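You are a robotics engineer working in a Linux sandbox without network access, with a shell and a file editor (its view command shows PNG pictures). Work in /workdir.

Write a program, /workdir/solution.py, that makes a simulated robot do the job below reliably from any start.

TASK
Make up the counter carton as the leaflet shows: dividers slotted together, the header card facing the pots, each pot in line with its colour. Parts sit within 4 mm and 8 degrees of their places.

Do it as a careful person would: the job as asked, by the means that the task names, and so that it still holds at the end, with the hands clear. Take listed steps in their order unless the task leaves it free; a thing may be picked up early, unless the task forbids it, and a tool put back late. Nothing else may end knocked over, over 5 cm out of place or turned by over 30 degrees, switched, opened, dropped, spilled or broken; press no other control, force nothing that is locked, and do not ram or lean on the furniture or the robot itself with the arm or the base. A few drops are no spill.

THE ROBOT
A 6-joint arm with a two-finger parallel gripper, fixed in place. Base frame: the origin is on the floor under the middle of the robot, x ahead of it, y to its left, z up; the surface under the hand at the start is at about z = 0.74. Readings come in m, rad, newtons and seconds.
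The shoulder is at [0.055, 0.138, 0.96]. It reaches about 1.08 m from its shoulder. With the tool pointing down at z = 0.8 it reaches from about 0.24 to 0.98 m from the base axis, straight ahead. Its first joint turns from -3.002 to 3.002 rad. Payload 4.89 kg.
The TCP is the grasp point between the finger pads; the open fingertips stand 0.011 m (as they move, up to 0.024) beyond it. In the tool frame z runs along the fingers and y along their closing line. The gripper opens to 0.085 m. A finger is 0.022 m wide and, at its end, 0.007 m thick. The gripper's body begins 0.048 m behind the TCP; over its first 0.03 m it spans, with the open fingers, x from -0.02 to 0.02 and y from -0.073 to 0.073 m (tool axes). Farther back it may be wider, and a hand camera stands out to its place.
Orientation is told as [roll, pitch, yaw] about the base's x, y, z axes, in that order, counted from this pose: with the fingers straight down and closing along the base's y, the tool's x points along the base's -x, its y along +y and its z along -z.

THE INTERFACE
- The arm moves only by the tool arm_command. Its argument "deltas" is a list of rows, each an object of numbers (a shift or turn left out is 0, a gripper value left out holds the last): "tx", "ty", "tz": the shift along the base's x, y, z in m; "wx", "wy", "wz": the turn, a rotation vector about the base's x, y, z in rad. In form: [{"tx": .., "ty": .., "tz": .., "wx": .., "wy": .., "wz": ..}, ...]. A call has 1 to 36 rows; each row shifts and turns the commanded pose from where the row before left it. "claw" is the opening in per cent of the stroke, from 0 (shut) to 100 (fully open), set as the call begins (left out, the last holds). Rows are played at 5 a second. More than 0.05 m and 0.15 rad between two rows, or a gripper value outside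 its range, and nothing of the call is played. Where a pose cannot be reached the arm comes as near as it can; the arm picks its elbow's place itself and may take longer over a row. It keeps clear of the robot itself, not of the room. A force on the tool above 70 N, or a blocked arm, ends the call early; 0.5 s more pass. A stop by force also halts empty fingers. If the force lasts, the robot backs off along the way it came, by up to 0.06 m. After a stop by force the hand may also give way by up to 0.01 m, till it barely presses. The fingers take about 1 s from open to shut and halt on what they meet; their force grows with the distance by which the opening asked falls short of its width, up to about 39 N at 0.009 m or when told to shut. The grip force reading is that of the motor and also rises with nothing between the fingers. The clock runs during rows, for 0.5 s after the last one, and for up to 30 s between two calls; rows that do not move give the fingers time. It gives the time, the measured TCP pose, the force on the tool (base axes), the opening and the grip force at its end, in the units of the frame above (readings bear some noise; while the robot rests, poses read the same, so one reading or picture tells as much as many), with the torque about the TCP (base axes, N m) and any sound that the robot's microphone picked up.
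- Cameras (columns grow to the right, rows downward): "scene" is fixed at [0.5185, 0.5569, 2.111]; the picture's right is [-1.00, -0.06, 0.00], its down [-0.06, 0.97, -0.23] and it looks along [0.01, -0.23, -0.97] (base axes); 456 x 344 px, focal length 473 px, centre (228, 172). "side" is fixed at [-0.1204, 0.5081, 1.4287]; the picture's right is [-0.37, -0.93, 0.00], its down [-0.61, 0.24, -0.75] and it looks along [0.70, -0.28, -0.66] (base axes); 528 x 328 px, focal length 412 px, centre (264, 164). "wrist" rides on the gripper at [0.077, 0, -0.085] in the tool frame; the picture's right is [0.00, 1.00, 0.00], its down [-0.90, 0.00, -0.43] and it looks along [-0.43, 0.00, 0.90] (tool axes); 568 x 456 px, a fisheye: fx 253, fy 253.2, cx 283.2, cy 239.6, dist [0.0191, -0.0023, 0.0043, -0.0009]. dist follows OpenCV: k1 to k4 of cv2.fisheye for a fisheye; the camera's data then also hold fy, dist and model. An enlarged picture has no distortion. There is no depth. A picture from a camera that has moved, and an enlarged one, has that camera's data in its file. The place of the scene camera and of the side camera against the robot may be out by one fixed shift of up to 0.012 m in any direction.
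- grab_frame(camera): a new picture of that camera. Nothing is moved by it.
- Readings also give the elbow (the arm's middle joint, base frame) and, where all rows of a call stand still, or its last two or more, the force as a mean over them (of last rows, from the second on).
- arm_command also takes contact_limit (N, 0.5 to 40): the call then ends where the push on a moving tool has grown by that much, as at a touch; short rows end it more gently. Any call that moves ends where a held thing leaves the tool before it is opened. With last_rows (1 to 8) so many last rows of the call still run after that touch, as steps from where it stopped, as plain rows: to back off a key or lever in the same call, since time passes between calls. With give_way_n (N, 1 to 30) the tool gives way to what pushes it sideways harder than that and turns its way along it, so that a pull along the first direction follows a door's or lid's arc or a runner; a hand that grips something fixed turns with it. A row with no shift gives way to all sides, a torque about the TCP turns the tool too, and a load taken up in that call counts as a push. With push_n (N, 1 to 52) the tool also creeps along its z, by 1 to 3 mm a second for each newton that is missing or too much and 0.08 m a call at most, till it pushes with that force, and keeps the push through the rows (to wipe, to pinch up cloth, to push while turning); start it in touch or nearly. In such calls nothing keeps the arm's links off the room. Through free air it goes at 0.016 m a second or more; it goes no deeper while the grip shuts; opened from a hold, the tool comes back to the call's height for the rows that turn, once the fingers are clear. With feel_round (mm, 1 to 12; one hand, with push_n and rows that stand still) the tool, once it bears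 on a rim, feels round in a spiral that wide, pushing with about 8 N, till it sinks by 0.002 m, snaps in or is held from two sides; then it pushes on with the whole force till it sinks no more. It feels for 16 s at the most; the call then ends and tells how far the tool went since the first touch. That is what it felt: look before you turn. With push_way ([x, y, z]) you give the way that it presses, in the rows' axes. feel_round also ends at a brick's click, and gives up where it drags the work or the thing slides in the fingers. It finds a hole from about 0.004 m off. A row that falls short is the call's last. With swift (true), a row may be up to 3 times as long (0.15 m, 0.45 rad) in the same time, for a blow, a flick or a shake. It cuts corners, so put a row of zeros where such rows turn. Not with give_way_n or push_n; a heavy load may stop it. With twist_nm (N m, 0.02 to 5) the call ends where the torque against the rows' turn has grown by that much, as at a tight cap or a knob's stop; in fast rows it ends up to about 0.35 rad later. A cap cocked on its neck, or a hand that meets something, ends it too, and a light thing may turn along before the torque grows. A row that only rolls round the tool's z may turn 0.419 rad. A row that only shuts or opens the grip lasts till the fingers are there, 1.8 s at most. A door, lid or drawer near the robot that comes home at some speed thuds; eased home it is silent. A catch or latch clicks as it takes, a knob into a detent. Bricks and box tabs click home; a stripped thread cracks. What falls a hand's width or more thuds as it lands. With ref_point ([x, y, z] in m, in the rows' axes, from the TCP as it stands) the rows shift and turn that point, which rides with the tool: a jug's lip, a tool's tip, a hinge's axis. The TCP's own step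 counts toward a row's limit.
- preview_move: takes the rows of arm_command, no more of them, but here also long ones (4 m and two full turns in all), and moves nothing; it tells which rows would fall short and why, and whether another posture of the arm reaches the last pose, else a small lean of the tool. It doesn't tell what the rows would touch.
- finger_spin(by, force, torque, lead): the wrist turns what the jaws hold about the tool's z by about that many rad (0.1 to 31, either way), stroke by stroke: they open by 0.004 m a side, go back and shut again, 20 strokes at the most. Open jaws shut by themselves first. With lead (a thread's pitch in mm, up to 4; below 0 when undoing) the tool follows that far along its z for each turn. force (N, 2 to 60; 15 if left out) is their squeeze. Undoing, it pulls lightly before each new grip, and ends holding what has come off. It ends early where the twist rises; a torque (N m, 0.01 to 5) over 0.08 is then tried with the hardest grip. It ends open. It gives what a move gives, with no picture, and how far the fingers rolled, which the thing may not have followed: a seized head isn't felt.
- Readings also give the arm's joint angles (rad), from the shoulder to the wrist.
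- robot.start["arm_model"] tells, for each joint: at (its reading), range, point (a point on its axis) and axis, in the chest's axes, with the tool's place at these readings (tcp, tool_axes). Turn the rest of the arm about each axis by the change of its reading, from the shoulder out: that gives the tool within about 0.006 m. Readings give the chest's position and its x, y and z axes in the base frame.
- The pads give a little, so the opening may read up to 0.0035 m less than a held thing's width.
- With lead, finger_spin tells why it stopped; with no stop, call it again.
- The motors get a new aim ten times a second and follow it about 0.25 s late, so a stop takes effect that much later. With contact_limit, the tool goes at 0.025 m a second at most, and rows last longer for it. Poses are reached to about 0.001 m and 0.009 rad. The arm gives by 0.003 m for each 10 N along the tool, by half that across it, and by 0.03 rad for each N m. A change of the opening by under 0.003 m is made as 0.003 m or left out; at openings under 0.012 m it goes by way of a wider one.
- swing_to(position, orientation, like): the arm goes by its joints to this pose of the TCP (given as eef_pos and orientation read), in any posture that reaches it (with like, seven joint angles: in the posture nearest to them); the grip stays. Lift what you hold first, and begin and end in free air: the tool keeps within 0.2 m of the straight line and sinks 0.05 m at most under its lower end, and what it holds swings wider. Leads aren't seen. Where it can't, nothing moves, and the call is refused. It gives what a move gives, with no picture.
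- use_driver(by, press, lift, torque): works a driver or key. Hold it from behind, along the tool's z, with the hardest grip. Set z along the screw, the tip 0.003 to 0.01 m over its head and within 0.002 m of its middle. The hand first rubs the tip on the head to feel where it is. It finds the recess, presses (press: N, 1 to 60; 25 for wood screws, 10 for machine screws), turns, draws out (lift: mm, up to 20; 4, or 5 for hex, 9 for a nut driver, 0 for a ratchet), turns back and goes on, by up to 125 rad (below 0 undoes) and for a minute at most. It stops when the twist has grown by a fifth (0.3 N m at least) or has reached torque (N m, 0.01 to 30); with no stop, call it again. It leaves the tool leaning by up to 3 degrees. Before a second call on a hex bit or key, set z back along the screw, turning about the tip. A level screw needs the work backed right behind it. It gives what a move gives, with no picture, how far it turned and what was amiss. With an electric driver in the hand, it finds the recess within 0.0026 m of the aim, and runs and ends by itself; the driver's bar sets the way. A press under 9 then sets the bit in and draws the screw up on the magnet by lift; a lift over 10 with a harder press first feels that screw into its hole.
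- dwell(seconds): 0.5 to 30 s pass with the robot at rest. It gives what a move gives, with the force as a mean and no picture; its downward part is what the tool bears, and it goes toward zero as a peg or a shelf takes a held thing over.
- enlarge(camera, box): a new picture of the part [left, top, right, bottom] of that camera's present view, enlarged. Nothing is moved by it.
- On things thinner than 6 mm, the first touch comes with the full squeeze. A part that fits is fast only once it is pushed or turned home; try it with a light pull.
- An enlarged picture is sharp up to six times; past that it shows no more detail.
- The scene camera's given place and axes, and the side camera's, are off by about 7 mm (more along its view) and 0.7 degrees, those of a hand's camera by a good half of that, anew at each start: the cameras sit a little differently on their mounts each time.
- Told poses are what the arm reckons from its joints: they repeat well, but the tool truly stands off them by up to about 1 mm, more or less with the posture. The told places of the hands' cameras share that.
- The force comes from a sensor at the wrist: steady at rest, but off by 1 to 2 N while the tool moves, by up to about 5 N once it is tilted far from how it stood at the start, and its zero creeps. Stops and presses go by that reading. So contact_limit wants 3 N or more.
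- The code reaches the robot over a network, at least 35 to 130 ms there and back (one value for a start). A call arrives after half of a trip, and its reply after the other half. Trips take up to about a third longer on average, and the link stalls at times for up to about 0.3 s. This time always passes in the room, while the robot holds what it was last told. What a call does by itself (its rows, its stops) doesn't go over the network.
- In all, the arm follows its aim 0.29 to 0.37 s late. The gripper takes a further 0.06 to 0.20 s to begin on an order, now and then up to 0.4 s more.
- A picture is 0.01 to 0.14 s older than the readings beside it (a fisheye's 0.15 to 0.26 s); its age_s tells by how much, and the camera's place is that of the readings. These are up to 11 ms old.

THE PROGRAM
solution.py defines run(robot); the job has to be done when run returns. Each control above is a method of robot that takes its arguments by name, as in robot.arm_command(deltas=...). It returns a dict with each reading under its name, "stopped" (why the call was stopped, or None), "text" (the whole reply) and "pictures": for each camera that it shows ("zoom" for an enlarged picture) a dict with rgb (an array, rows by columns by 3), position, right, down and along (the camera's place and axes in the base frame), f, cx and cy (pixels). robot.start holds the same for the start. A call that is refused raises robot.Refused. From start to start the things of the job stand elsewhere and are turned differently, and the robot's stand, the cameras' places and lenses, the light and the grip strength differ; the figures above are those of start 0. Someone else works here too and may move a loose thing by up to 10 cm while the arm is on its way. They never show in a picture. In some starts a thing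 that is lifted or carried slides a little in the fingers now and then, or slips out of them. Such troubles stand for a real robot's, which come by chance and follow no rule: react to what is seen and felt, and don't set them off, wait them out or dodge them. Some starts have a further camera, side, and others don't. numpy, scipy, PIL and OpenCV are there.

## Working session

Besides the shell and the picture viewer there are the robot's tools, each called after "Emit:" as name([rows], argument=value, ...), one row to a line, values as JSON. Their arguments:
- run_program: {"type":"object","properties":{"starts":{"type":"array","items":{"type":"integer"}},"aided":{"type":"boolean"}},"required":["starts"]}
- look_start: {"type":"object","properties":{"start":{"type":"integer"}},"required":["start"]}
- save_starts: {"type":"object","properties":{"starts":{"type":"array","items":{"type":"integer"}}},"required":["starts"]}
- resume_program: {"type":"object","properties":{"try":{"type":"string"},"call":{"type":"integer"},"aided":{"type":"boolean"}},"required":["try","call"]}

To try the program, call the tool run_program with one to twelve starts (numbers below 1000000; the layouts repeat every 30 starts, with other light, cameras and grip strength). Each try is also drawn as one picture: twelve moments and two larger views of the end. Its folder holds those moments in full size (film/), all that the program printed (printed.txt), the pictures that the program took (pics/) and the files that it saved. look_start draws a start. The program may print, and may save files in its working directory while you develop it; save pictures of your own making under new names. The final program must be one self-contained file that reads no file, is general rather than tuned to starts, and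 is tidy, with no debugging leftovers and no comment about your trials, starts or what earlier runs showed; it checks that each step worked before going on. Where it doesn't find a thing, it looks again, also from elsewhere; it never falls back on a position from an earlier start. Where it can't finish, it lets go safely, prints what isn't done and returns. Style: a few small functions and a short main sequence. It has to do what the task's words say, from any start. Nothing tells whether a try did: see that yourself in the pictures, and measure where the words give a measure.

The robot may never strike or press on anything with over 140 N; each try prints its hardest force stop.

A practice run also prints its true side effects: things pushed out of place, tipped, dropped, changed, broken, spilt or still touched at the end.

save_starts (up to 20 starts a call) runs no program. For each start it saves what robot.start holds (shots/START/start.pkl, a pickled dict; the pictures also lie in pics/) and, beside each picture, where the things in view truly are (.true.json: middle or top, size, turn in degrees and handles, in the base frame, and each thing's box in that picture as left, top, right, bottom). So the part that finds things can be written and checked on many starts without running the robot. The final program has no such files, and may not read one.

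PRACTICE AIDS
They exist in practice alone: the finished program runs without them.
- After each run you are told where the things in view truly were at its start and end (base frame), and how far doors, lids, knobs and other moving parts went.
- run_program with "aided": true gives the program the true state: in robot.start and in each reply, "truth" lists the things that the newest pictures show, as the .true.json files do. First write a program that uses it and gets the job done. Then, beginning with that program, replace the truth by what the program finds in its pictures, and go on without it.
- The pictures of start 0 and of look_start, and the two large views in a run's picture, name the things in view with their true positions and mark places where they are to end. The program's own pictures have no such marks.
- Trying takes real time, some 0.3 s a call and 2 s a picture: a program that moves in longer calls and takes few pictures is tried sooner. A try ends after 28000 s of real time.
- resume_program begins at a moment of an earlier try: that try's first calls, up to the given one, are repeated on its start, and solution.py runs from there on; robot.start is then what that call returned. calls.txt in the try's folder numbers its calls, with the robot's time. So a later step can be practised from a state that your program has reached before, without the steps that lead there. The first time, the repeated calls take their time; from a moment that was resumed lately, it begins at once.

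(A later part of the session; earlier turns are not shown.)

```bash
cd /workdir/dev && cat src/40_carton.py src/50_pots.py src/55_plan.py
```

```text
# ---------------------------------------------------------------- finding the carton

def woodiness(rgb):
    red, green, blue = np.moveaxis(rgb + 8, -1, 0)
    return ramp(red / blue, 1.15, 1.3) * ramp(red / green, 1.6, 1.4) * ramp(red, 50, 80)


def navy(rgb):
    red, _, blue = np.moveaxis(rgb + 8, -1, 0)
    return ramp(blue / red, 1.2, 1.45) * ramp(red, 125, 100)


def spot_carton(views):
    """The carton's rough pose, from a map of the table top matched with a navy box on a wooden board."""
    cell = 6.0
    ground = np.stack(np.meshgrid(np.arange(-300, 1600, cell), np.arange(-1200, 1200, cell),
                                  [TABLE_Z + 20], indexing="ij"), -1)[:, :, 0]
    layers, looks = 0, 1e-3
    for view in views:
        pixels = view.project(ground)
        rgb, seen = sample(view.rgb, pixels), view.shows(pixels)[..., None]
        layers, looks = layers + seen * np.dstack([woodiness(rgb), navy(rgb)]), looks + seen
    layers = (layers / looks).astype(np.float32)
    half = 78
    around = ground[:2 * half + 1, :2 * half + 1] - ground[half, half]
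    best, found = 0.75, None
    for yaw in np.arange(0, 360, 3) * DEG:
        local = apply(pose(turn=-yaw * Z), around)[..., :2]
        off_board, off_carton = box_distance(local, *BOARD), box_distance(local, *CARTON)
        board, beside, carton, rim = (mask / mask.sum() for mask in (
            (off_board < 0) & (off_carton > 0), abs(off_board - 20) < 20, off_carton < 0, abs(off_carton - 20) < 20))
        match = cv2.matchTemplate(layers, np.dstack([board - beside, carton - rim]).astype(np.float32), cv2.TM_CCORR)
        if match.max() > best:
            row, column = np.unravel_index(match.argmax(), match.shape)
            best, found = match.max(), pose([*ground[row + half, column + half, :2], TABLE_Z + BOARD_THICK], yaw * Z)
    return found


def carton_outline(eye):
    """The outer top edges of those walls whose outer faces are hidden from the eye."""
    (left, front), (right, back) = CARTON
    outline = np.concatenate([edge((left + 4, front, WALL_TOP), (right - 4, front, WALL_TOP), -Y, 40),
                              edge((left + 4, back, BACK_TOP), (right - 4, back, BACK_TOP), Y, 40),
                              edge((left, front + 4, WALL_TOP), (left, back - 8, WALL_TOP), -X, 40),
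                              edge((right, front + 4, WALL_TOP), (right, back - 8, WALL_TOP), X, 40)])
    return outline[np.sum((eye - outline[:, 0]) * outline[:, 2], 1) < -3]


def fit_carton(views, carton, slack, reaches, mount_slack=0):
    images = [-view.rgb[..., 0] / np.percentile(view.rgb[..., 0], 85) for view in views]
    return fit_outline(views, images, carton, carton_outline, slack, reaches, mount_slack)
def calibrate(arm):
    """Finds the carton, and learns from views all round it how the hand's camera sits on its mount."""
    for place in (place_of(arm.hand), (500, 300, 1150), (600, -100, 1150), (300, 500, 1150)):
        arm.travel(pose(place))
        carton = spot_carton([arm.picture(camera) for camera in arm.robot.start["pictures"]])
        if carton is None:
            continue
        view = arm.look(carton @ pose(300 * Z), place_of(carton), 170)
        carton, _, share = fit_carton([view], carton, (40, 40, 10, 0, 0, 0.1), (35, 20, 10, 5, 2))
        if share < 0.4:
            continue
        eyes = [pose((45 * x, 40 * y, 250), yaw * DEG * Z) for x, y, yaw in
                ((1, 1, -80), (-1, -1, -80), (-1, 1, 0), (1, -1, 0), (1, 1, 90), (-1, -1, 90), (0, 0, 180))]
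        eyes += [pose(WALL_TOP * Z, 90 * DEG * Z) @ pose(turn=25 * DEG * lean) @ pose(250 * Z) for lean in (X, Y, -X, -Y)]
        views = [arm.look(carton @ eye, apply(carton, WALL_TOP * Z), 110) for eye in eyes]
        carton, mount, share = fit_carton(views, carton, (20, 20, 5, 0, 0, 0.1), (15, 8, 3, 1, 1), (5, 5, 5, 0.02, 0.02, 0.02))
        if share > 0.6:
            around = apply(carton @ spins(3), [135 * X])[:, 0]
            wood = np.median(sample(view.rgb, view.project(around, view.told @ mount)), 0)
            arm.mount, arm.gain = mount, WOOD / wood
            return carton
    raise Trouble("the carton was not found")


def measure_carton(arm, carton, yaw=0.0, height=250):
    """The carton's pose afresh, seen with the hand turned by yaw from it."""
    for reach in (6, 40):
        view = arm.look(carton @ pose(height * Z, yaw * Z), apply(carton, WALL_TOP * Z), 95 + reach)
        found, _, share = fit_carton([view], carton, (20, 20, 0, 0, 0, 0.1), (reach, reach / 2, 3, 1, 1))
        if share > 0.6:
            return found
    raise Trouble("the carton is no longer in its place")




# ---------------------------------------------------------------- finding pots

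LYING = pose(LID_RADIUS * Z, 90 * DEG * Y)
END_FOR_END = pose((BAND[1] + LID[0]) * Z, np.pi * X)   # swaps band and lid, which look much alike
POT_SEEN = 0.55                                 # the least score of a true pot


def tint(view, colour, carton):
    """Three layers: this pot colour, wood, and how far each pixel counts (fingers and other pots don't)."""
    red, green, blue = np.moveaxis(np.log(view.rgb + 8), -1, 0)
    over_carton = view.cover(apply(carton, list(product(*zip(*CARTON), (0, BACK_TOP)))))
    too_dull = over_carton * ramp(view.rgb[..., 2] - view.rgb[..., 0], 68, 50)
    tints = {"red": ramp(red - green, 0.36, 0.56) * ramp(green - blue, 0.45, 0.33),
             "yellow": ramp(green - blue - 1.5 * (red - green), 0.22, 0.38),
             "blue": ramp(blue - red, 0.12, 0.34) * (1 - too_dull)}
    image = tints.pop(colour)
    fingers = ramp(view.rgb.max(-1), 115, 90) * (np.indices(red.shape)[0] > view.centre[1] + 0.1 * view.focal[1])
    wood = ramp(red - blue, 0.24, 0.36) * (1 - image)
    return np.dstack([image, wood, np.clip(1 + image - fingers - 0.7 * sum(tints.values()), 0, 1)])


def pot_samples(frames, eye):
    """For pots at these poses: coloured points, white points and points just beside, with their weights."""
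    middle, up = place_of(frames)[:, None], axis_of(frames)[:, None]
    facing = np.sum(unit(eye - middle) * up, -1)
    across = unit(np.cross(up, eye - middle))
    toward = np.cross(across, up)

    def points(radius, heights, angles):
        height, angle = np.array(list(product(heights, angles)), float).T[..., None]
        out = np.cos(angle * DEG) * toward + np.sin(angle * DEG) * across
        return middle + height * up + radius * out, out

    def side(*heights):
        places, out = points(BODY_RADIUS, heights, (-55, -25, 0, 25, 55))
        return places, np.maximum(np.sum(out * unit(eye - places), -1) - 0.3, 0)

    def fixed(weight, *where):
        places = points(*where)[0]
        return places, np.broadcast_to(np.maximum(weight, 0), places.shape[:2])

    circle = range(0, 360, 20)
    coloured = side(-14, -9, -4, 20, 26), fixed(facing, 16, [POT_HALF], circle)
    white = side(-24, 4, 8, 12), fixed(-facing, 12, [-POT_HALF], circle)
    beside = (fixed(1.0, 23, (-9, 8, 23), (-90, 90)), fixed(facing > 0, 23, [POT_HALF + 2], range(120, 241, 30)),
              fixed(facing <= 0, 21, [POT_HALF + 4], range(-60, 61, 30)),
              fixed(facing > 0, 28, [-POT_HALF], range(-60, 61, 30)))
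    return [[np.concatenate(part, 1) for part in zip(*group)] for group in (coloured, white, beside)]


def pot_scores(views, tints, frames, carton):
    """How well pots at these poses explain the colour in the views: near 1 for a true pot."""
    sums, weights = np.zeros((2, 3, len(frames)))
    for view, layers in zip(views, tints):
        for k, (places, weight) in enumerate(pot_samples(frames, place_of(view.camera))):
            pixels, local = view.project(places), apply(inverse(carton), places)
            in_sight = view.shows(pixels) & ((local[..., 2] > WALL_TOP) | (box_distance(local[..., :2], *CARTON) > 8))
            weight = weight * in_sight * sample(layers[..., 2], pixels)
            value = sample(layers[..., 0], pixels)
            if k == 1:      # white is told from wood only on a lying pot: a standing one mirrors the board
                value += 0.5 * (1 - abs(frames[:, 2, 2:3])) * sample(layers[..., 1], pixels)
            sums[k] += np.sum(weight * value, 1)
            weights[k] += weight.sum(1)
    return (1, -0.8, -0.7) @ (sums / (weights + 1.5))


def pot_outline(eye):
    """The visible borders of a pot's coloured parts, in its own frame."""
    bearing, parts = np.arctan2(eye[1], eye[0]), []
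    for radius, (low, high) in ((BODY_RADIUS, BAND), (LID_RADIUS, LID)):
        limb = np.arccos(min(radius / norm(eye[:2]), 1))
        near, far = np.linspace(-0.85, 0.85, 14) * limb, np.linspace(limb, 2 * np.pi - limb, 24)
        top_seen = high == POT_HALF and eye[2] > high
        arcs = [(high, far, 1, 0)] if top_seen else []
        slant = (norm(eye[:2]) - radius) / norm(eye - high * Z)
        if slant > 0.35:
            arcs += [(low, near, 0, -1)] + [(high, near, 0, 1)] * (not top_seen)
            for angle in (bearing - limb, bearing + limb):
                out = np.cos(angle) * X + np.sin(angle) * Y
                parts.append(edge(radius * out + (low + 2) * Z, radius * out + (high - 2) * Z, out, 4))
        elif high == POT_HALF and (slant < 0.12 or not top_seen):
            arcs.append((low, near if top_seen else far, 1, 0))
        for height, angles, radial, axial in arcs:
            out = np.outer(np.cos(bearing + angles), X) + np.outer(np.sin(bearing + angles), Y)
            parts.append(np.stack([radius * out + height * Z, np.cross(Z, out), radial * out + axial * Z], 1))
    return np.concatenate(parts)


def resting_slack(frame):
    """How a pot at this pose may shift and turn while it stays on the level on which it rests."""
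    return (5, 5, 0, 0, 0, 0) if abs(frame[2, 2]) > 0.7 else (0, 5, 5, 0.2, 0, 0)


def fit_pot(views, tints, carton, pot, slack=None):
    images = [layers[..., 0] for layers in tints]
    frame, _, share = fit_outline(views, images, pot.pose, pot_outline, slack or resting_slack(pot.pose), (7, 4, 2, 2))
    return Pot(pot.colour, frame, pot_scores(views, tints, frame[None], carton)[0] - 0.2 * (1 - share))


def resting_poses(carton, spots):
    """The poses in which a pot could rest at these spots (x and y in the carton's frame)."""
    off_board, off_carton = box_distance(spots, *BOARD), box_distance(spots, *CARTON)
    floors = ((-BOARD_THICK, off_board > 14), (0, (off_board < 5) & (off_carton > 14)),
              (FLOOR, off_carton < -17), (WALL_TOP, off_carton < 5), (FLOOR + 2 * POT_HALF, off_carton < -5))
    feet = np.concatenate([np.insert(spots[where], 2, height, 1) for height, where in floors])
    attitudes = np.concatenate([pose(POT_HALF * Z, [0 * X, np.pi * X]), spins(20) @ LYING])
    return (carton @ pose(feet)[:, None] @ attitudes).reshape(-1, 4, 4)


def find_pots(views, carton, colour, spots):
    """The pots of one colour about these spots, the clearest first; each claims the pixels that it covers."""
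    tints = [tint(view, colour, carton) for view in views]

    def hinted(places, spread):
        hints, looks = 0, 0.2
        for view, layers in zip(views, tints):
            pixels = view.project(places)
            weight = view.shows(pixels) * sample(layers[..., 2], pixels)
            hints += weight * sample(cv2.dilate(layers[..., 0], np.ones((spread, spread))), pixels)
            looks += weight
        return hints > 0.55 * looks

    frames = resting_poses(carton, spots[hinted(apply(carton, np.insert(spots, 2, 40, 1)), 25)])
    frames, pots = frames[hinted(apply(frames, [26 * Z])[:, 0], 7)], []
    scores = pot_scores(views, tints, frames, carton)
    while np.any(scores > 0.35):
        frames, scores = frames[scores > 0.35], scores[scores > 0.35]
        frame = frames[np.argmax(scores + 0.05 * frames[:, 2, 2])]
        guesses = [frame, frame @ END_FOR_END] if abs(frame[2, 2]) < 0.5 else [frame]
        pot = max((fit_pot(views, tints, carton, Pot(colour, guess, 0)) for guess in guesses), key=lambda pot: pot.score)
        askew = fit_pot(views, tints, carton, pot, (6, 6, 6, 0.2, 0.2, 0))
        if askew.score > pot.score + 0.15 and angle_between(axis_of(askew.pose), axis_of(pot.pose)) > 10 * DEG:
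            pot = askew
        keep = norm(place_of(frames - frame), axis=1) > 15
        frames, scores = frames[keep], scores[keep]
        if pot.score > POT_SEEN:
            pots.append(pot)
            rims = apply(pot.pose @ spins(30), [(21, 0, -31), (21, 0, 31)]).reshape(-1, 3)
            tints = [layers * (1 - view.cover(rims)[..., None] * (1, 0, 0.7)) for view, layers in zip(views, tints)]
            scores = pot_scores(views, tints, frames, carton)
    return pots


# ---------------------------------------------------------------- planning

class Site:
    """What is known of the work place: the carton's pose, the pots, where cards stand, and grips that failed."""

    GROUND = [((-2000, -2000, -100), (2000, 2000, -BOARD_THICK)), ((*BOARD[0], -100), (*BOARD[1], 0))]
    BOXES = [((-84, -72, 0), (-81, 79, WALL_TOP)), ((81, -72, 0), (84, 79, WALL_TOP)),      # the carton's walls,
             ((-84, -72, 0), (84, -69, WALL_TOP)), ((-84, 69, 0), (84, 79, WALL_TOP)),
             ((-84, 76, 0), (84, 79, BACK_TOP)), ((*CARTON[0], 0), (*CARTON[1], FLOOR)),    # its back and floor,
             ((-95, -35, 0), (-84, 35, 14)), ((84, -35, 0), (95, 35, 14)),                  # its stops
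             ((-50, -83, 0), (50, -72, 14)), ((-50, 79, 0), (50, 90, 14)),
             ((560, -400, -100), (900, 400, 100))]                                          # other people's things
    BOXES += [((x - 7, y - 6, 0), (x + 7, y + 6, 20 if x == RACK_SLOTS[-1] else 12))
              for x, y in product(RACK_SLOTS, RACK_ROWS)]

    def __init__(self, carton):
        self.carton, self.pots, self.failed = carton, [], []
        self.cards = [(carton @ pose((x, np.mean(RACK_ROWS), card.height), 90 * DEG * Z), card)
                      for x, card in zip(RACK_SLOTS, [LONG] * 4 + [HEADER])]    # the most that the rack may hold

    def forget_card(self, frame):
        del self.cards[np.argmin([norm(place_of(other - frame)) for other, _ in self.cards])]

    def height(self, points):
        return np.min([box_distance(apply(inverse(self.carton), points), *box) for box in self.GROUND], 0)

    def distance(self, points):
        """From the nearest thing that stands on the table, the leaflet behind the board included."""
        local = apply(inverse(self.carton), points)
        leaflet = apply(inverse(pose((0, 170, -BOARD_THICK), 55 * DEG * X)), local)
        nearest = box_distance(leaflet, (-330, 0, -300), (330, 320, 0))
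        for box in self.BOXES:
            nearest = np.minimum(nearest, box_distance(local, *box))
        for frame, card in self.cards:
            size = np.array([card.length, CARD_THICK, card.height]) / 2
            nearest = np.minimum(nearest, box_distance(apply(inverse(frame), points) + size * Z, -size, size))
        for pot in self.pots:
            x, y, z = np.moveaxis(apply(inverse(pot.pose), points), -1, 0)
            size = np.array([LID_RADIUS, POT_HALF])
            nearest = np.minimum(nearest, box_distance(np.stack([np.hypot(x, y), z], -1), -size, size))
        return nearest


def hand_spheres(opening):
    """The open hand and the space between its fingertips, as spheres: middles and radii."""
    half, tip = opening / 2, -FINGERTIP
    side = [(x, half + radius, tip + z, radius) for x in (-7.5, 7.5) for z, radius in ((3.5, 3.5), (13, 4.5), (26, 6))]
    side += [(0, half + 4, tip + 4, 4), (0, half + 12, tip + 47, 15), (0, 44 + half / 4, 55, 20)]
    side += [(x, half * y, tip + 3, 2) for x in (-7.5, 7.5) for y in (0.25, 0.75)]
    body = [(0, 0, 66, 20), (0, 0, 110, 44), (0, 0, 170, 44), (0, 0, WRIST, 64), (-84, 0, 98, 30)]
    spheres = np.concatenate([side, np.multiply(side, (1, -1, 1, 1)), body])
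    return spheres[:, :3], spheres[:, 3]


def hand_costs(arm, site, hands, opening):
    """How awkward it is to come to these poses along the fingers; infinite where it can't be done."""
    costs = np.full(len(hands), np.inf)
    able = hands[:, 2, 2] > np.cos(58 * DEG)
    able &= arm.can_travel(hands) & arm.can_travel(hands @ pose(HOVER * Z))
    if able.any():
        hands, (middles, radii) = hands[able], hand_spheres(opening)
        angles, forearms = arm.posture(hands)
        points = np.concatenate([apply(hands, middles), apply(forearms, [0 * Y, ARM_OFFSET * Y])], 1)
        radii = np.append(radii, (58, 58))
        room, height = (np.array([site.distance(points), site.height(points)]) - radii) / (1 + radii / 20)
        awkward = (np.sum(np.exp(-room / 3), 1) + np.sum(np.exp(-height / 3), 1) / 3 + 0.1 * abs(angles[:, 3])
                   + 4 * angle_between(axis_of(hands), Z) ** 2 + 5 * abs(hands[:, 2, 1])
                   + ramp(norm(place_of(forearms) - arm.shoulder, axis=1), ARM_SPAN - 25, ARM_SPAN))
        for failed in site.failed:
            awkward += 2 * ramp(norm(apply(hands - failed, middles), axis=-1).mean(1), 25, 0)
        costs[able] = np.where(np.minimum(room, height).min(1) > 0.5, awkward, np.inf)
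    return costs


def grasps(stations, depths, rolls, leans):
    """Hand poses in a pot's frame: along its axis, deep in the fingers, round its axis and leaning from its lid."""
    station, depth, roll, lean = np.array(list(product(stations, depths, rolls, leans)), float).T[..., None]
    return pose(station * Z, roll * DEG * Z) @ pose(turn=lean * DEG * Y) @ pose(depth * Z)


def plan_grasp(arm, site, pot, opening):
    """The hand's pose in the pot's frame: as near as it can come to a grip on the lid from above."""
    options = grasps((23, 0, -18), (11, 16), range(0, 360, 5), range(-145, 146, 5))
    lean, station = angle_between(axis_of(options), Z), apply(options, [-11 * Z])[:, 0, 2]
    costs = hand_costs(arm, site, pot.pose @ options, opening) + 6 * lean + abs(station - 23) / 20
    if np.isinf(costs.min()):
        raise Setback(f"the hand can't get at a {pot.colour} pot")
    return options[costs.argmin()]


def plan_rest(arm, site, grasp, cell):
    """Where the held pot goes: into the cell if the grip suits, else onto the board, fit for a better grip."""
    if cell is not None and axis_of(grasp)[2] > np.cos(8 * DEG) and site.distance(place_of(cell)) > LID_RADIUS - 2:
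        costs = hand_costs(arm, site, cell @ spins(3) @ grasp, NARROW)
        if np.isfinite(costs.min()):
            return cell @ spins(3)[costs.argmin()]
    feet = site.carton @ pose(np.mgrid[-300:360:25, -170:90:25, :1].reshape(3, -1).T)
    room = site.distance(place_of(feet) + 10 * Z)
    roll = pose(turn=np.arctan2(grasp[0, 1], grasp[1, 1]) * Z)
    for attitude, needs, leans in ((pose(POT_HALF * Z), 30, [0]), (LYING @ roll, 42, (-45, 45)),
                                   (LYING @ roll @ spins(180)[1], 42, (-45, 45))):
        rests = (feet[room > needs, None] @ spins(20) @ attitude).reshape(-1, 4, 4)
        costs = hand_costs(arm, site, rests @ grasp, WIDE) + np.repeat(100 / room[room > needs], 18)
        costs += np.min([hand_costs(arm, site, rests @ inverse(roll) @ again, WIDE)
                         for again in grasps([23], [13], [0], leans)], 0)
        if np.isfinite(costs.min()):
            return rests[costs.argmin()]
    raise Trouble("there is no room to put a pot down")
```

```bash
cd /workdir/dev && cat src/60_cards.py src/70_potsteps.py src/90_main.py; cat hook.py drop2.py
```

```text
# ---------------------------------------------------------------- cards

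def face_outline(card, eye):
    """Top edge and both ends of the face that looks at the eye."""
    x, y, low = card.length / 2, np.copysign(CARD_THICK / 2, eye[1]), 10 - card.height
    return np.concatenate([edge((4 - x, y, 0), (x - 4, y, 0), Z, 20),
                           edge((-x, y, -5), (-x, y, low), -X, 20), edge((x, y, -5), (x, y, low), X, 20)])


def top_outline(card, _):
    """Both sides of the top edge."""
    x, y = card.length / 2 - 4, CARD_THICK / 2
    return np.concatenate([edge((-x, side * y, 0), (x, side * y, 0), side * Y, 40) for side in (-1, 1)])


def darkness(view):
    return -np.log(view.rgb[..., 0] + 60)


def print_shows(view, frames):
    """For headers at these poses: near 1 where the red label is on the left and the yellow one on the right."""
    patch = np.array([(x, 0, z) for x in (34, 52, 70) for z in (-41, -57)])
    left, right = (np.log(sample(view.rgb, view.project(apply(frames, patch * (side, 1, 1)))) + 8) for side in (-1, 1))
    return ramp(left @ (1, -1, 0), 0.2, 0.35).mean(-1) * ramp(right @ (-1, 2, -1), 0.1, 0.25).mean(-1)


def spot_card(view, carton, card, span):
    """The rough pose of the nearest such card that stands in that stretch of the rack, or None."""
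    x, y = np.mgrid[span[0]:span[1]:1.5, -130:130:2.5].reshape(2, -1)
    frames = carton @ pose(np.stack([x, y, 0 * x + card.height], 1), 90 * DEG * Z)
    outline, image = face_outline(card, -Y)[::2], darkness(view)
    inside, outside = (sample(image, view.project(apply(frames, outline[:, 0] + by * outline[:, 2]))) for by in (-3, 3))
    scores = ramp(inside - outside, 0.02, 0.2).reshape(len(frames), 3, -1).mean(2).min(1)
    good = scores > max(0.4, 0.7 * scores.max())
    return frames[np.argmax(scores * (x > x[good].max() - 15))] if good.any() else None


def find_card(arm, carton, card, span=(-420, -100)):
    """The pose of a card that stands the right way up in that stretch of the rack, or None."""
    for eye in ((-40, -25, 330), (-150, 30, 380), (-100, -80, 280)):
        view = arm.look(carton @ pose(eye, 90 * DEG * Z), apply(carton, (-250, 0, 60)), 200)
        frame = spot_card(view, carton, card, span)
        if frame is None:
            continue
        views = [arm.look(frame @ pose((0, side, 215)), apply(frame, -20 * Z), 105) 
                 for side in (-35 - card.height, 35 + card.height)]
        frame, _, share = fit_outline(views, [darkness(view) for view in views], frame,
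                                      partial(face_outline, card), (5, 5, 2, 0.02, 0, 0.05), (4, 2, 1, 1))
        for view, turned in zip(views, frame @ spins(180)):
            DBG(share, print_shows(view, turned))
            if share > 0.6 and (card is not HEADER or print_shows(view, turned) > 0.25):
                return turned
    return None


def grip_card(arm, carton, frame):
    """Grips a card in the rack by its top edge and gives its pose in the hand."""
    facing = spins(180)[int(axis_of(frame, 0) @ axis_of(carton, 1) < 0)]
    level = pose(place_of(frame), turn_of(frame @ facing) * Z)
    arm.jaws(17)
    arm.travel(level @ pose(36 * Z))
    if arm.feel(level @ pose(CARD_GRIP * Z), 6):
        raise Setback("the fingers met something beside a card")
    along, _, down = place_of(inverse(arm.hand) @ frame)
    pinch(arm)
    return pose((along, 0, down)) @ facing


def pinch(arm):
    arm.jaws(0)
    if not arm.holds(CARD_THICK):
        raise Setback("the fingers missed a card")


def line_up(arm, goal, held, card):
    """Comes at goal from other sides until the card's lower corners are where they should be."""
    corners = apply(held, [(side * card.length / 2, 0, -card.height) for side in (-1, 1)])
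    for allowed in np.arange(0.4, 1.0, 0.04):
        arm.go(goal)
        if np.abs(apply(inverse(goal) @ arm.hand, corners) - corners)[:, :2].max() < allowed:
            return
        arm.go(goal @ pose(RANDOM.uniform(-2, 2, 3) + 2 * Z, RANDOM.uniform(-0.02, 0.02, 3)))
    arm.go(goal)


def insert_card(arm, card, held, seat, depth):
    """Carries the held card low to a slot of that depth, feels it in and presses it home; tells whether it went in."""
    above = seat @ pose(CARRY * Z) @ inverse(held)
    if arm.aim[2, 3] < above[2, 3] - 5:
        arm.go(at_height(arm.aim, above[2, 3]), 10)
    arm.go(above, 25)
    for along, across in ((0, 0), (1.3, 0), (-1.3, 0), (0, 1), (0, -1), (2.6, 0), (-2.6, 0)):
        home = seat @ pose((along, across, 0)) @ inverse(held)
        line_up(arm, home @ pose((depth + 18) * Z), held, card)
        arm.feel(home @ pose(-3 * Z), 5, 3)
        if not arm.holds(CARD_THICK):
            raise Setback(f"the {card.name} slipped")
        if arm.hand[2, 3] - home[2, 3] < 0.7 * depth:
            return True
        arm.go(home @ pose((depth + 18) * Z))
    return False


def card_seated(arm, card, seat):
    """Tells whether the card is seen to stand at its seat, the header with its print to the front."""
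    sides = (-170, -70) if card is HEADER else (-50, 50)
    views = [arm.look(seat @ pose((0, side, 215)), apply(seat, -20 * Z), 105) for side in sides]
    outline, sign = (face_outline, 1) if card is HEADER else (top_outline, -1)
    found, _, share = fit_outline(views, [sign * darkness(view) for view in views], seat,
                                  partial(outline, card), (1, 5, 10, 0.02, 0.1, 0.05), (5, 2, 1, 1))
    off = apply(found - seat, np.outer((-0.5, 0.5), card.length * X))
    DBG(share, inverse(seat) @ found, print_shows(views[0], seat))
    if card is HEADER and print_shows(views[0], seat) < 0.25:
        return False
    return share > 0.45 and norm(off, axis=1).max() < 6 and off[:, 2].max() < 3.5


def rack_slot(carton, frame, card):
    """Where a card that leans in the rack would stand if it were straight."""
    x, y, _ = apply(inverse(carton) @ frame, -card.height * Z)
    return carton @ pose((x, y, card.height), 90 * DEG * Z)


# ---------------------------------------------------------------- packing pots

def note_pots(site, views, middle, radius):
    """Replaces what is known of the pots within radius of middle by what the views show."""
    spots = np.mgrid[-330:600:7, -270:300:7].reshape(2, -1).T.astype(float)
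    spots = spots[norm(spots - apply(inverse(site.carton), middle)[:2], axis=1) < radius + 35]
    found = [pot for colour in COLOURS for pot in find_pots(views, site.carton, colour, spots)
             if apart(pot, middle) < radius + 10]
    site.pots = found + [pot for pot in site.pots if apart(pot, middle) > radius
                         and all(apart(pot, place_of(new.pose)) > 25 for new in found)]


def apart(pot, place):
    return norm((place_of(pot.pose) - place)[:2])


def survey(arm, site):
    """Looks the whole work place over, each time from slightly other places."""
    arm.jaws(STROKE)
    views = []
    for x, y in ((-120, -70), (80, 10), (220, -130), (400, -110), (330, 60)):
        eye = site.carton @ pose(RANDOM.uniform(-25, 25, 3) + (x, y, 330), 75 * DEG * Z)
        views.append(arm.look(eye, apply(eye, -330 * Z)))
    note_pots(site, views, place_of(site.carton), 1000)


def inspect(arm, site, place):
    """Looks closely at the pots round a place."""
    arm.jaws(STROKE)
    facing = pose(place, np.arctan2(*(place - arm.shoulder)[1::-1]) * Z)
    note_pots(site, [arm.look(facing @ pose((x, y, 220)), place) for x, y in ((20, -85), (-100, 0), (20, 85))], place, 100)


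def refit(arm, site, pot):
    """The pot as the hand's camera shows it now."""
    view = arm.picture()
    frame, _, share = fit_outline([view], [tint(view, pot.colour, site.carton)[..., 0]], pot.pose, pot_outline,
                                  resting_slack(pot.pose), (7, 4, 2, 2))
    DBG(share)
    if share < 0.35 or apart(pot, place_of(frame)) > 6:
        raise Setback(f"a {pot.colour} pot is not where it was")
    return pot._replace(pose=frame)


def pick_pot(arm, site, pot):
    """Grips and lifts the pot; gives the hand's pose in its frame."""
    opening = NARROW if box_distance(place_of(inverse(site.carton) @ pot.pose)[:2], *CARTON) < 0 else WIDE
    grasp = plan_grasp(arm, site, pot, opening)
    site.failed.append(pot.pose @ grasp)
    arm.travel(pot.pose @ grasp @ pose(HOVER * Z))
    arm.jaws(opening)
    pot = refit(arm, site, pot)
    arm.go(pot.pose @ grasp @ pose(45 * Z))
    if arm.feel(pot.pose @ grasp, 5, 5):
        if norm(place_of(arm.hand - pot.pose @ grasp)) > 6:
            raise Setback("the fingers met something beside a pot")
        arm.go(arm.aim @ pose(2 * Z))
    pot = refit(arm, site, pot)
    along, _, down = place_of(inverse(arm.hand) @ pot.pose)
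    arm.jaws(POT_SQUEEZE)
    if not arm.holds(2 * BODY_RADIUS):
        raise Setback("the fingers missed a pot")
    arm.go(shifted(arm.aim, 60 * Z), 15)
    site.failed.pop()
    return pose(turn=turn_of(grasp)) @ pose((-along, 0, -down))


def lower_pot(arm, rest, grasp):
    """Sets the held pot down, unless it meets something on the way; tells whether it did."""
    hand = rest @ grasp
    arm.travel(shifted(hand, 80 * Z))
    arm.feel(shifted(hand, -6 * Z))
    if arm.hand[2, 3] - hand[2, 3] > 20 and arm.holds(2 * BODY_RADIUS):
        return False
    arm.let_go(NARROW)
    return True


def move_pot(arm, site, pot, cell):
    """Takes a pot to the cell, or a step nearer to that; gives the place where it is to be looked for."""
    grasp = pick_pot(arm, site, pot)
    for _ in range(5):
        rest = plan_rest(arm, site, grasp, cell)
        if lower_pot(arm, rest, grasp):
            return place_of(rest)
        site.pots.append(Pot(None, rest, 0))
    raise Trouble("a pot could not be set down")


def sits(pot, colour, cell):
    return (pot.colour == colour and norm(place_of(pot.pose - cell)) < 3
            and angle_between(axis_of(pot.pose), Z) < 6 * DEG)


def pack_pots(arm, site):
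    survey(arm, site)
    for _ in range(30):
        cells = [(colour, site.carton @ pose((COLUMN_PITCH * (column - 1), ROW_PITCH * row, FLOOR + POT_HALF)))
                 for column, colour in enumerate(COLOURS) for row in (1, 0, -1)]
        empty = [cell for cell in cells if not any(sits(pot, *cell) for pot in site.pots)]
        if not empty:
            return
        colour, cell = empty[0]
        spare = [pot for pot in site.pots if pot.colour and not any(sits(pot, *other) for other in cells)
                 and (pot.colour == colour or apart(pot, place_of(cell)) < 35)]
        try:
            if not spare:
                raise Setback(f"no {colour} pot is in sight")
            pot = min(spare, key=lambda pot: apart(pot, place_of(cell)))
            site.pots = [other for other in site.pots if other is not pot]
            place = move_pot(arm, site, pot, cell if pot.colour == colour else None)
            in_cell = norm(place - place_of(cell)) < 1
            inspect(arm, site, apply(site.carton, POT_HALF * Z) if in_cell else place)
        except Setback:
            arm.come_free()
            survey(arm, site)
    raise Trouble("not every pot is in its cell")


# ---------------------------------------------------------------- the job

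def clear_rack(arm, site):
    if not any(slide_header(arm, site) for _ in range(3)):
        raise Trouble("the header card could not be drawn aside")


STEPS = (("the back long divider", pack_card, LONG, 0, ROW_PITCH / 2),
         ("drawing the header aside", clear_rack),
         ("the front long divider", pack_card, LONG, 0, -ROW_PITCH / 2),
         ("the right short divider", pack_card, SHORT, COLUMN_PITCH / 2, 0),
         ("the left short divider", pack_card, SHORT, -COLUMN_PITCH / 2, 0),
         ("the pots", pack_pots),
         ("the header card", pack_card, HEADER, 0, POCKET))


def run(robot):
    arm, to_do = Arm(robot), list(STEPS)
    try:
        site = Site(calibrate(arm))
        while to_do:
            _, step, *details = to_do[0]
            step(arm, site, *details)
            del to_do[0]
        print("The carton is made up.")
    except (Trouble, robot.Refused) as trouble:
        arm.come_free()
        print(f"Stopped: {trouble}. Not done: {', '.join(name for name, *_ in to_do)}.")
    arm.move(at_height(arm.aim, max(arm.aim[2, 3], HIGH_Z)), 40)


# ================= dev hook
import pickle as _pk, time as _t, traceback as _tb
_LOG=[]; _F=open('log.txt','w'); _S={'r':None,'truth':None}
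np.set_printoptions(precision=2,suppress=True,linewidth=200)
def _p(*a): _F.write(' '.join(map(str,a))+'\n'); _F.flush()
class _Proxy:
    def __init__(s,r): s.r=r; s.start=r.start; s.Refused=r.Refused; s.n=0; _S['r']=r.start; _S['truth']=r.start.get('truth'); _S['p']=s
    def __getattr__(s,name):
        def f(**kw):
            r=getattr(s.r,name)(**kw); s.n+=1; _S['truth']=r.get('truth') or _S['truth']
            if 'eef_pos' in r: _S['r']=r
            q=_S['r']
            for k,pic in (r.get('pictures') or {}).items():
                _LOG.append(dict(tag='/'.join(_STK),cam=k,n=s.n,pic=pic,pos=q['eef_pos'],ori=q['orientation'],gap=q['finger_gap'],truth=r.get('truth'))); _p('  '*len(_STK),f'#{s.n} pic{len(_LOG)-1}',k)
            if name=='arm_command' and (r['stopped'] or 'claw' in kw or 'contact_limit' in kw or 'sound' in r['text'] or 'heard' in r['text'] or 'out of reach' in r['text']):
                _p('  '*len(_STK),f'#{s.n}',{k:round(v,1) for k,v in kw.items() if k!='deltas'},_loc(1000*np.array(r['eef_pos'])),'F',r['wrist_force'],'gap',r['finger_gap'],str(r['stopped'])[:60],[l for l in r['text'].split('\n') if 'out of reach' in l or 'sound' in l or 'heard' in l] or '')
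            return r
        return f
def _loc(p):
    c=_S.get('C'); return np.round(apply(inverse(c),p) if c is not None else p,1)
def _fmt(x):
    if isinstance(x,np.ndarray) and x.shape==(4,4):
        l=inverse(_S['C'])@x if 'C' in _S and x[2,3]>400 else x
        return f'<{np.round(place_of(l),1)} {np.round(turn_of(l)/DEG,1)}>'
    if isinstance(x,Card): return x.name
    if isinstance(x,np.integer): return str(x)
    if isinstance(x,Pot):
        l=inverse(_S['C'])@x.pose; T=[t for t in _S['truth'] or [] if x.colour in t['name']]
        t=min(T,key=lambda t:norm(1000*np.array(t['centre'])-place_of(x.pose))) if T else None
        e=f" err{np.round(place_of(l)-_loc(1000*np.array(t['centre'])))} t{t['tilt']}" if t else ''
        return f'{x.colour}{np.round(place_of(l),1)} tilt{angle_between(axis_of(l),Z)/DEG:.0f} s{x.score:.2f}{e}'
    if isinstance(x,(list,tuple)): return '('+', '.join(filter(None,map(_fmt,x)))+')'
    if isinstance(x,(float,np.floating)): return f'{x:.2f}'
    if isinstance(x,(str,int,bool,np.bool_)) or x is None or (isinstance(x,np.ndarray) and x.size<8): return str(x)
    return ''
_STK=[]
def DBG(*a): _p("  "*len(_STK),"dbg",_fmt(a))
def _wrap(n):
    f=globals()[n]
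    def g(*a,**k):
        _p('  '*len(_STK),'>',n,_fmt(a),'#%d'%_S['p'].n); _STK.append(n); t=_t.process_time()
        try: r=f(*a,**k)
        except Exception as e: _STK.pop(); _p('  '*len(_STK),'!',n,repr(e)); raise
        _STK.pop()
        if n=='calibrate':
            U=np.array([1,-1,0])/2**.5; V=np.array([1,1,0])/2**.5; B=place_of(r)
            _S['C']=pose((round((B@U-15)/50)*50+15)*U+(round((B@V-65)/50)*50+65)*V+749*Z,-45*DEG*Z); _S['cal']=(r,a[0].mount,_S['C'])
        _p('  '*len(_STK),'<',n,_fmt(r),f'{_t.process_time()-t:.1f}s')
        if n in('inspect','survey'):
            for q in a[1].pots:
                if q.colour and (n=='survey' or apart(q,a[2])<110): _p('  '*len(_STK),'    =',_fmt(q))
        if n=='find_fallen':
            _LOG[-1]['drop']=(a[2].name,[(f,c.name) for f,c in a[1].cards],a[3],r,[tuple(p) for p in a[1].pots])
            m=apply(r,-a[2].height/2*Z); t=min([t for t in _S['truth'] or [] if a[2].name in t['name']],key=lambda t:norm(1000*np.array(t['centre'])-m),default=None)
            _p('  '*len(_STK),'FOUND',a[2].name,_loc(m),round(angle_between(axis_of(r),Z)/DEG),t and ('err',np.round(_loc(m)-_loc(1000*np.array(t['centre']))).tolist(),t['tilt']))
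        for c in a:
            if isinstance(c,Card): _p('  '*len(_STK),'  true',[(_loc(1000*np.array(t['centre'])).tolist(),t['yaw'],t['tilt']) for t in _S['truth'] or [] if c.name in t['name'] or 'counter' in t['name']])
        return r
    globals()[n]=g
for _n in 'calibrate measure_carton find_card grip_card insert_card card_seated pack_card slide_header inspect survey pick_pot put_pot held_pot plan_grasp plan_rest lower_pot refit move_pot find_fallen plan_pinch nudge_card scoop_card right_card recover_card'.split():
    if _n in globals(): _wrap(_n)
STEPS=tuple((s[0],globals()[s[1].__name__])+s[2:] for s in STEPS)
_run=run
def run(robot):
    try: _run(_Proxy(robot))
    except Exception: print(_tb.format_exc()[-200:]); _p(_tb.format_exc())
    finally: _p('clock',_S['r']['clock']); _pk.dump(dict(log=_LOG,cal=_S.get('cal')),open('log.pkl','wb'))


import os
_R = np.random.default_rng(int.from_bytes(os.urandom(4), 'big')); _N = {}
_ins = insert_card
def insert_card(arm, card, held, seat, depth):
    key = tuple(np.round(_loc(place_of(seat)) / 20))
    if depth > 30 and _N.get(key, 0) < _DROPS[card.name]:
        _N[key] = _N.get(key, 0) + 1
        above = seat @ pose(CARRY * Z) @ inverse(held)
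        arm.go(at_height(arm.aim, above[2, 3]), 10)
        P = arm.path(above, 20); i = int(_R.uniform(0, 0.85) * (len(P) - 2))
        arm.go(P[i], 25); arm.asked = 10
        arm.move(P[min(i + 2, len(P) - 1)], 25, claw=12.0); _p('DROPPED', card.name, i, len(P))
        raise Setback('test drop')
    return _ins(arm, card, held, seat, depth)
_DROPS = {'long divider': 1, 'short divider': 1, 'header card': 1}
STEPS = tuple(s for s in STEPS if s[0] != 'the pots')
```

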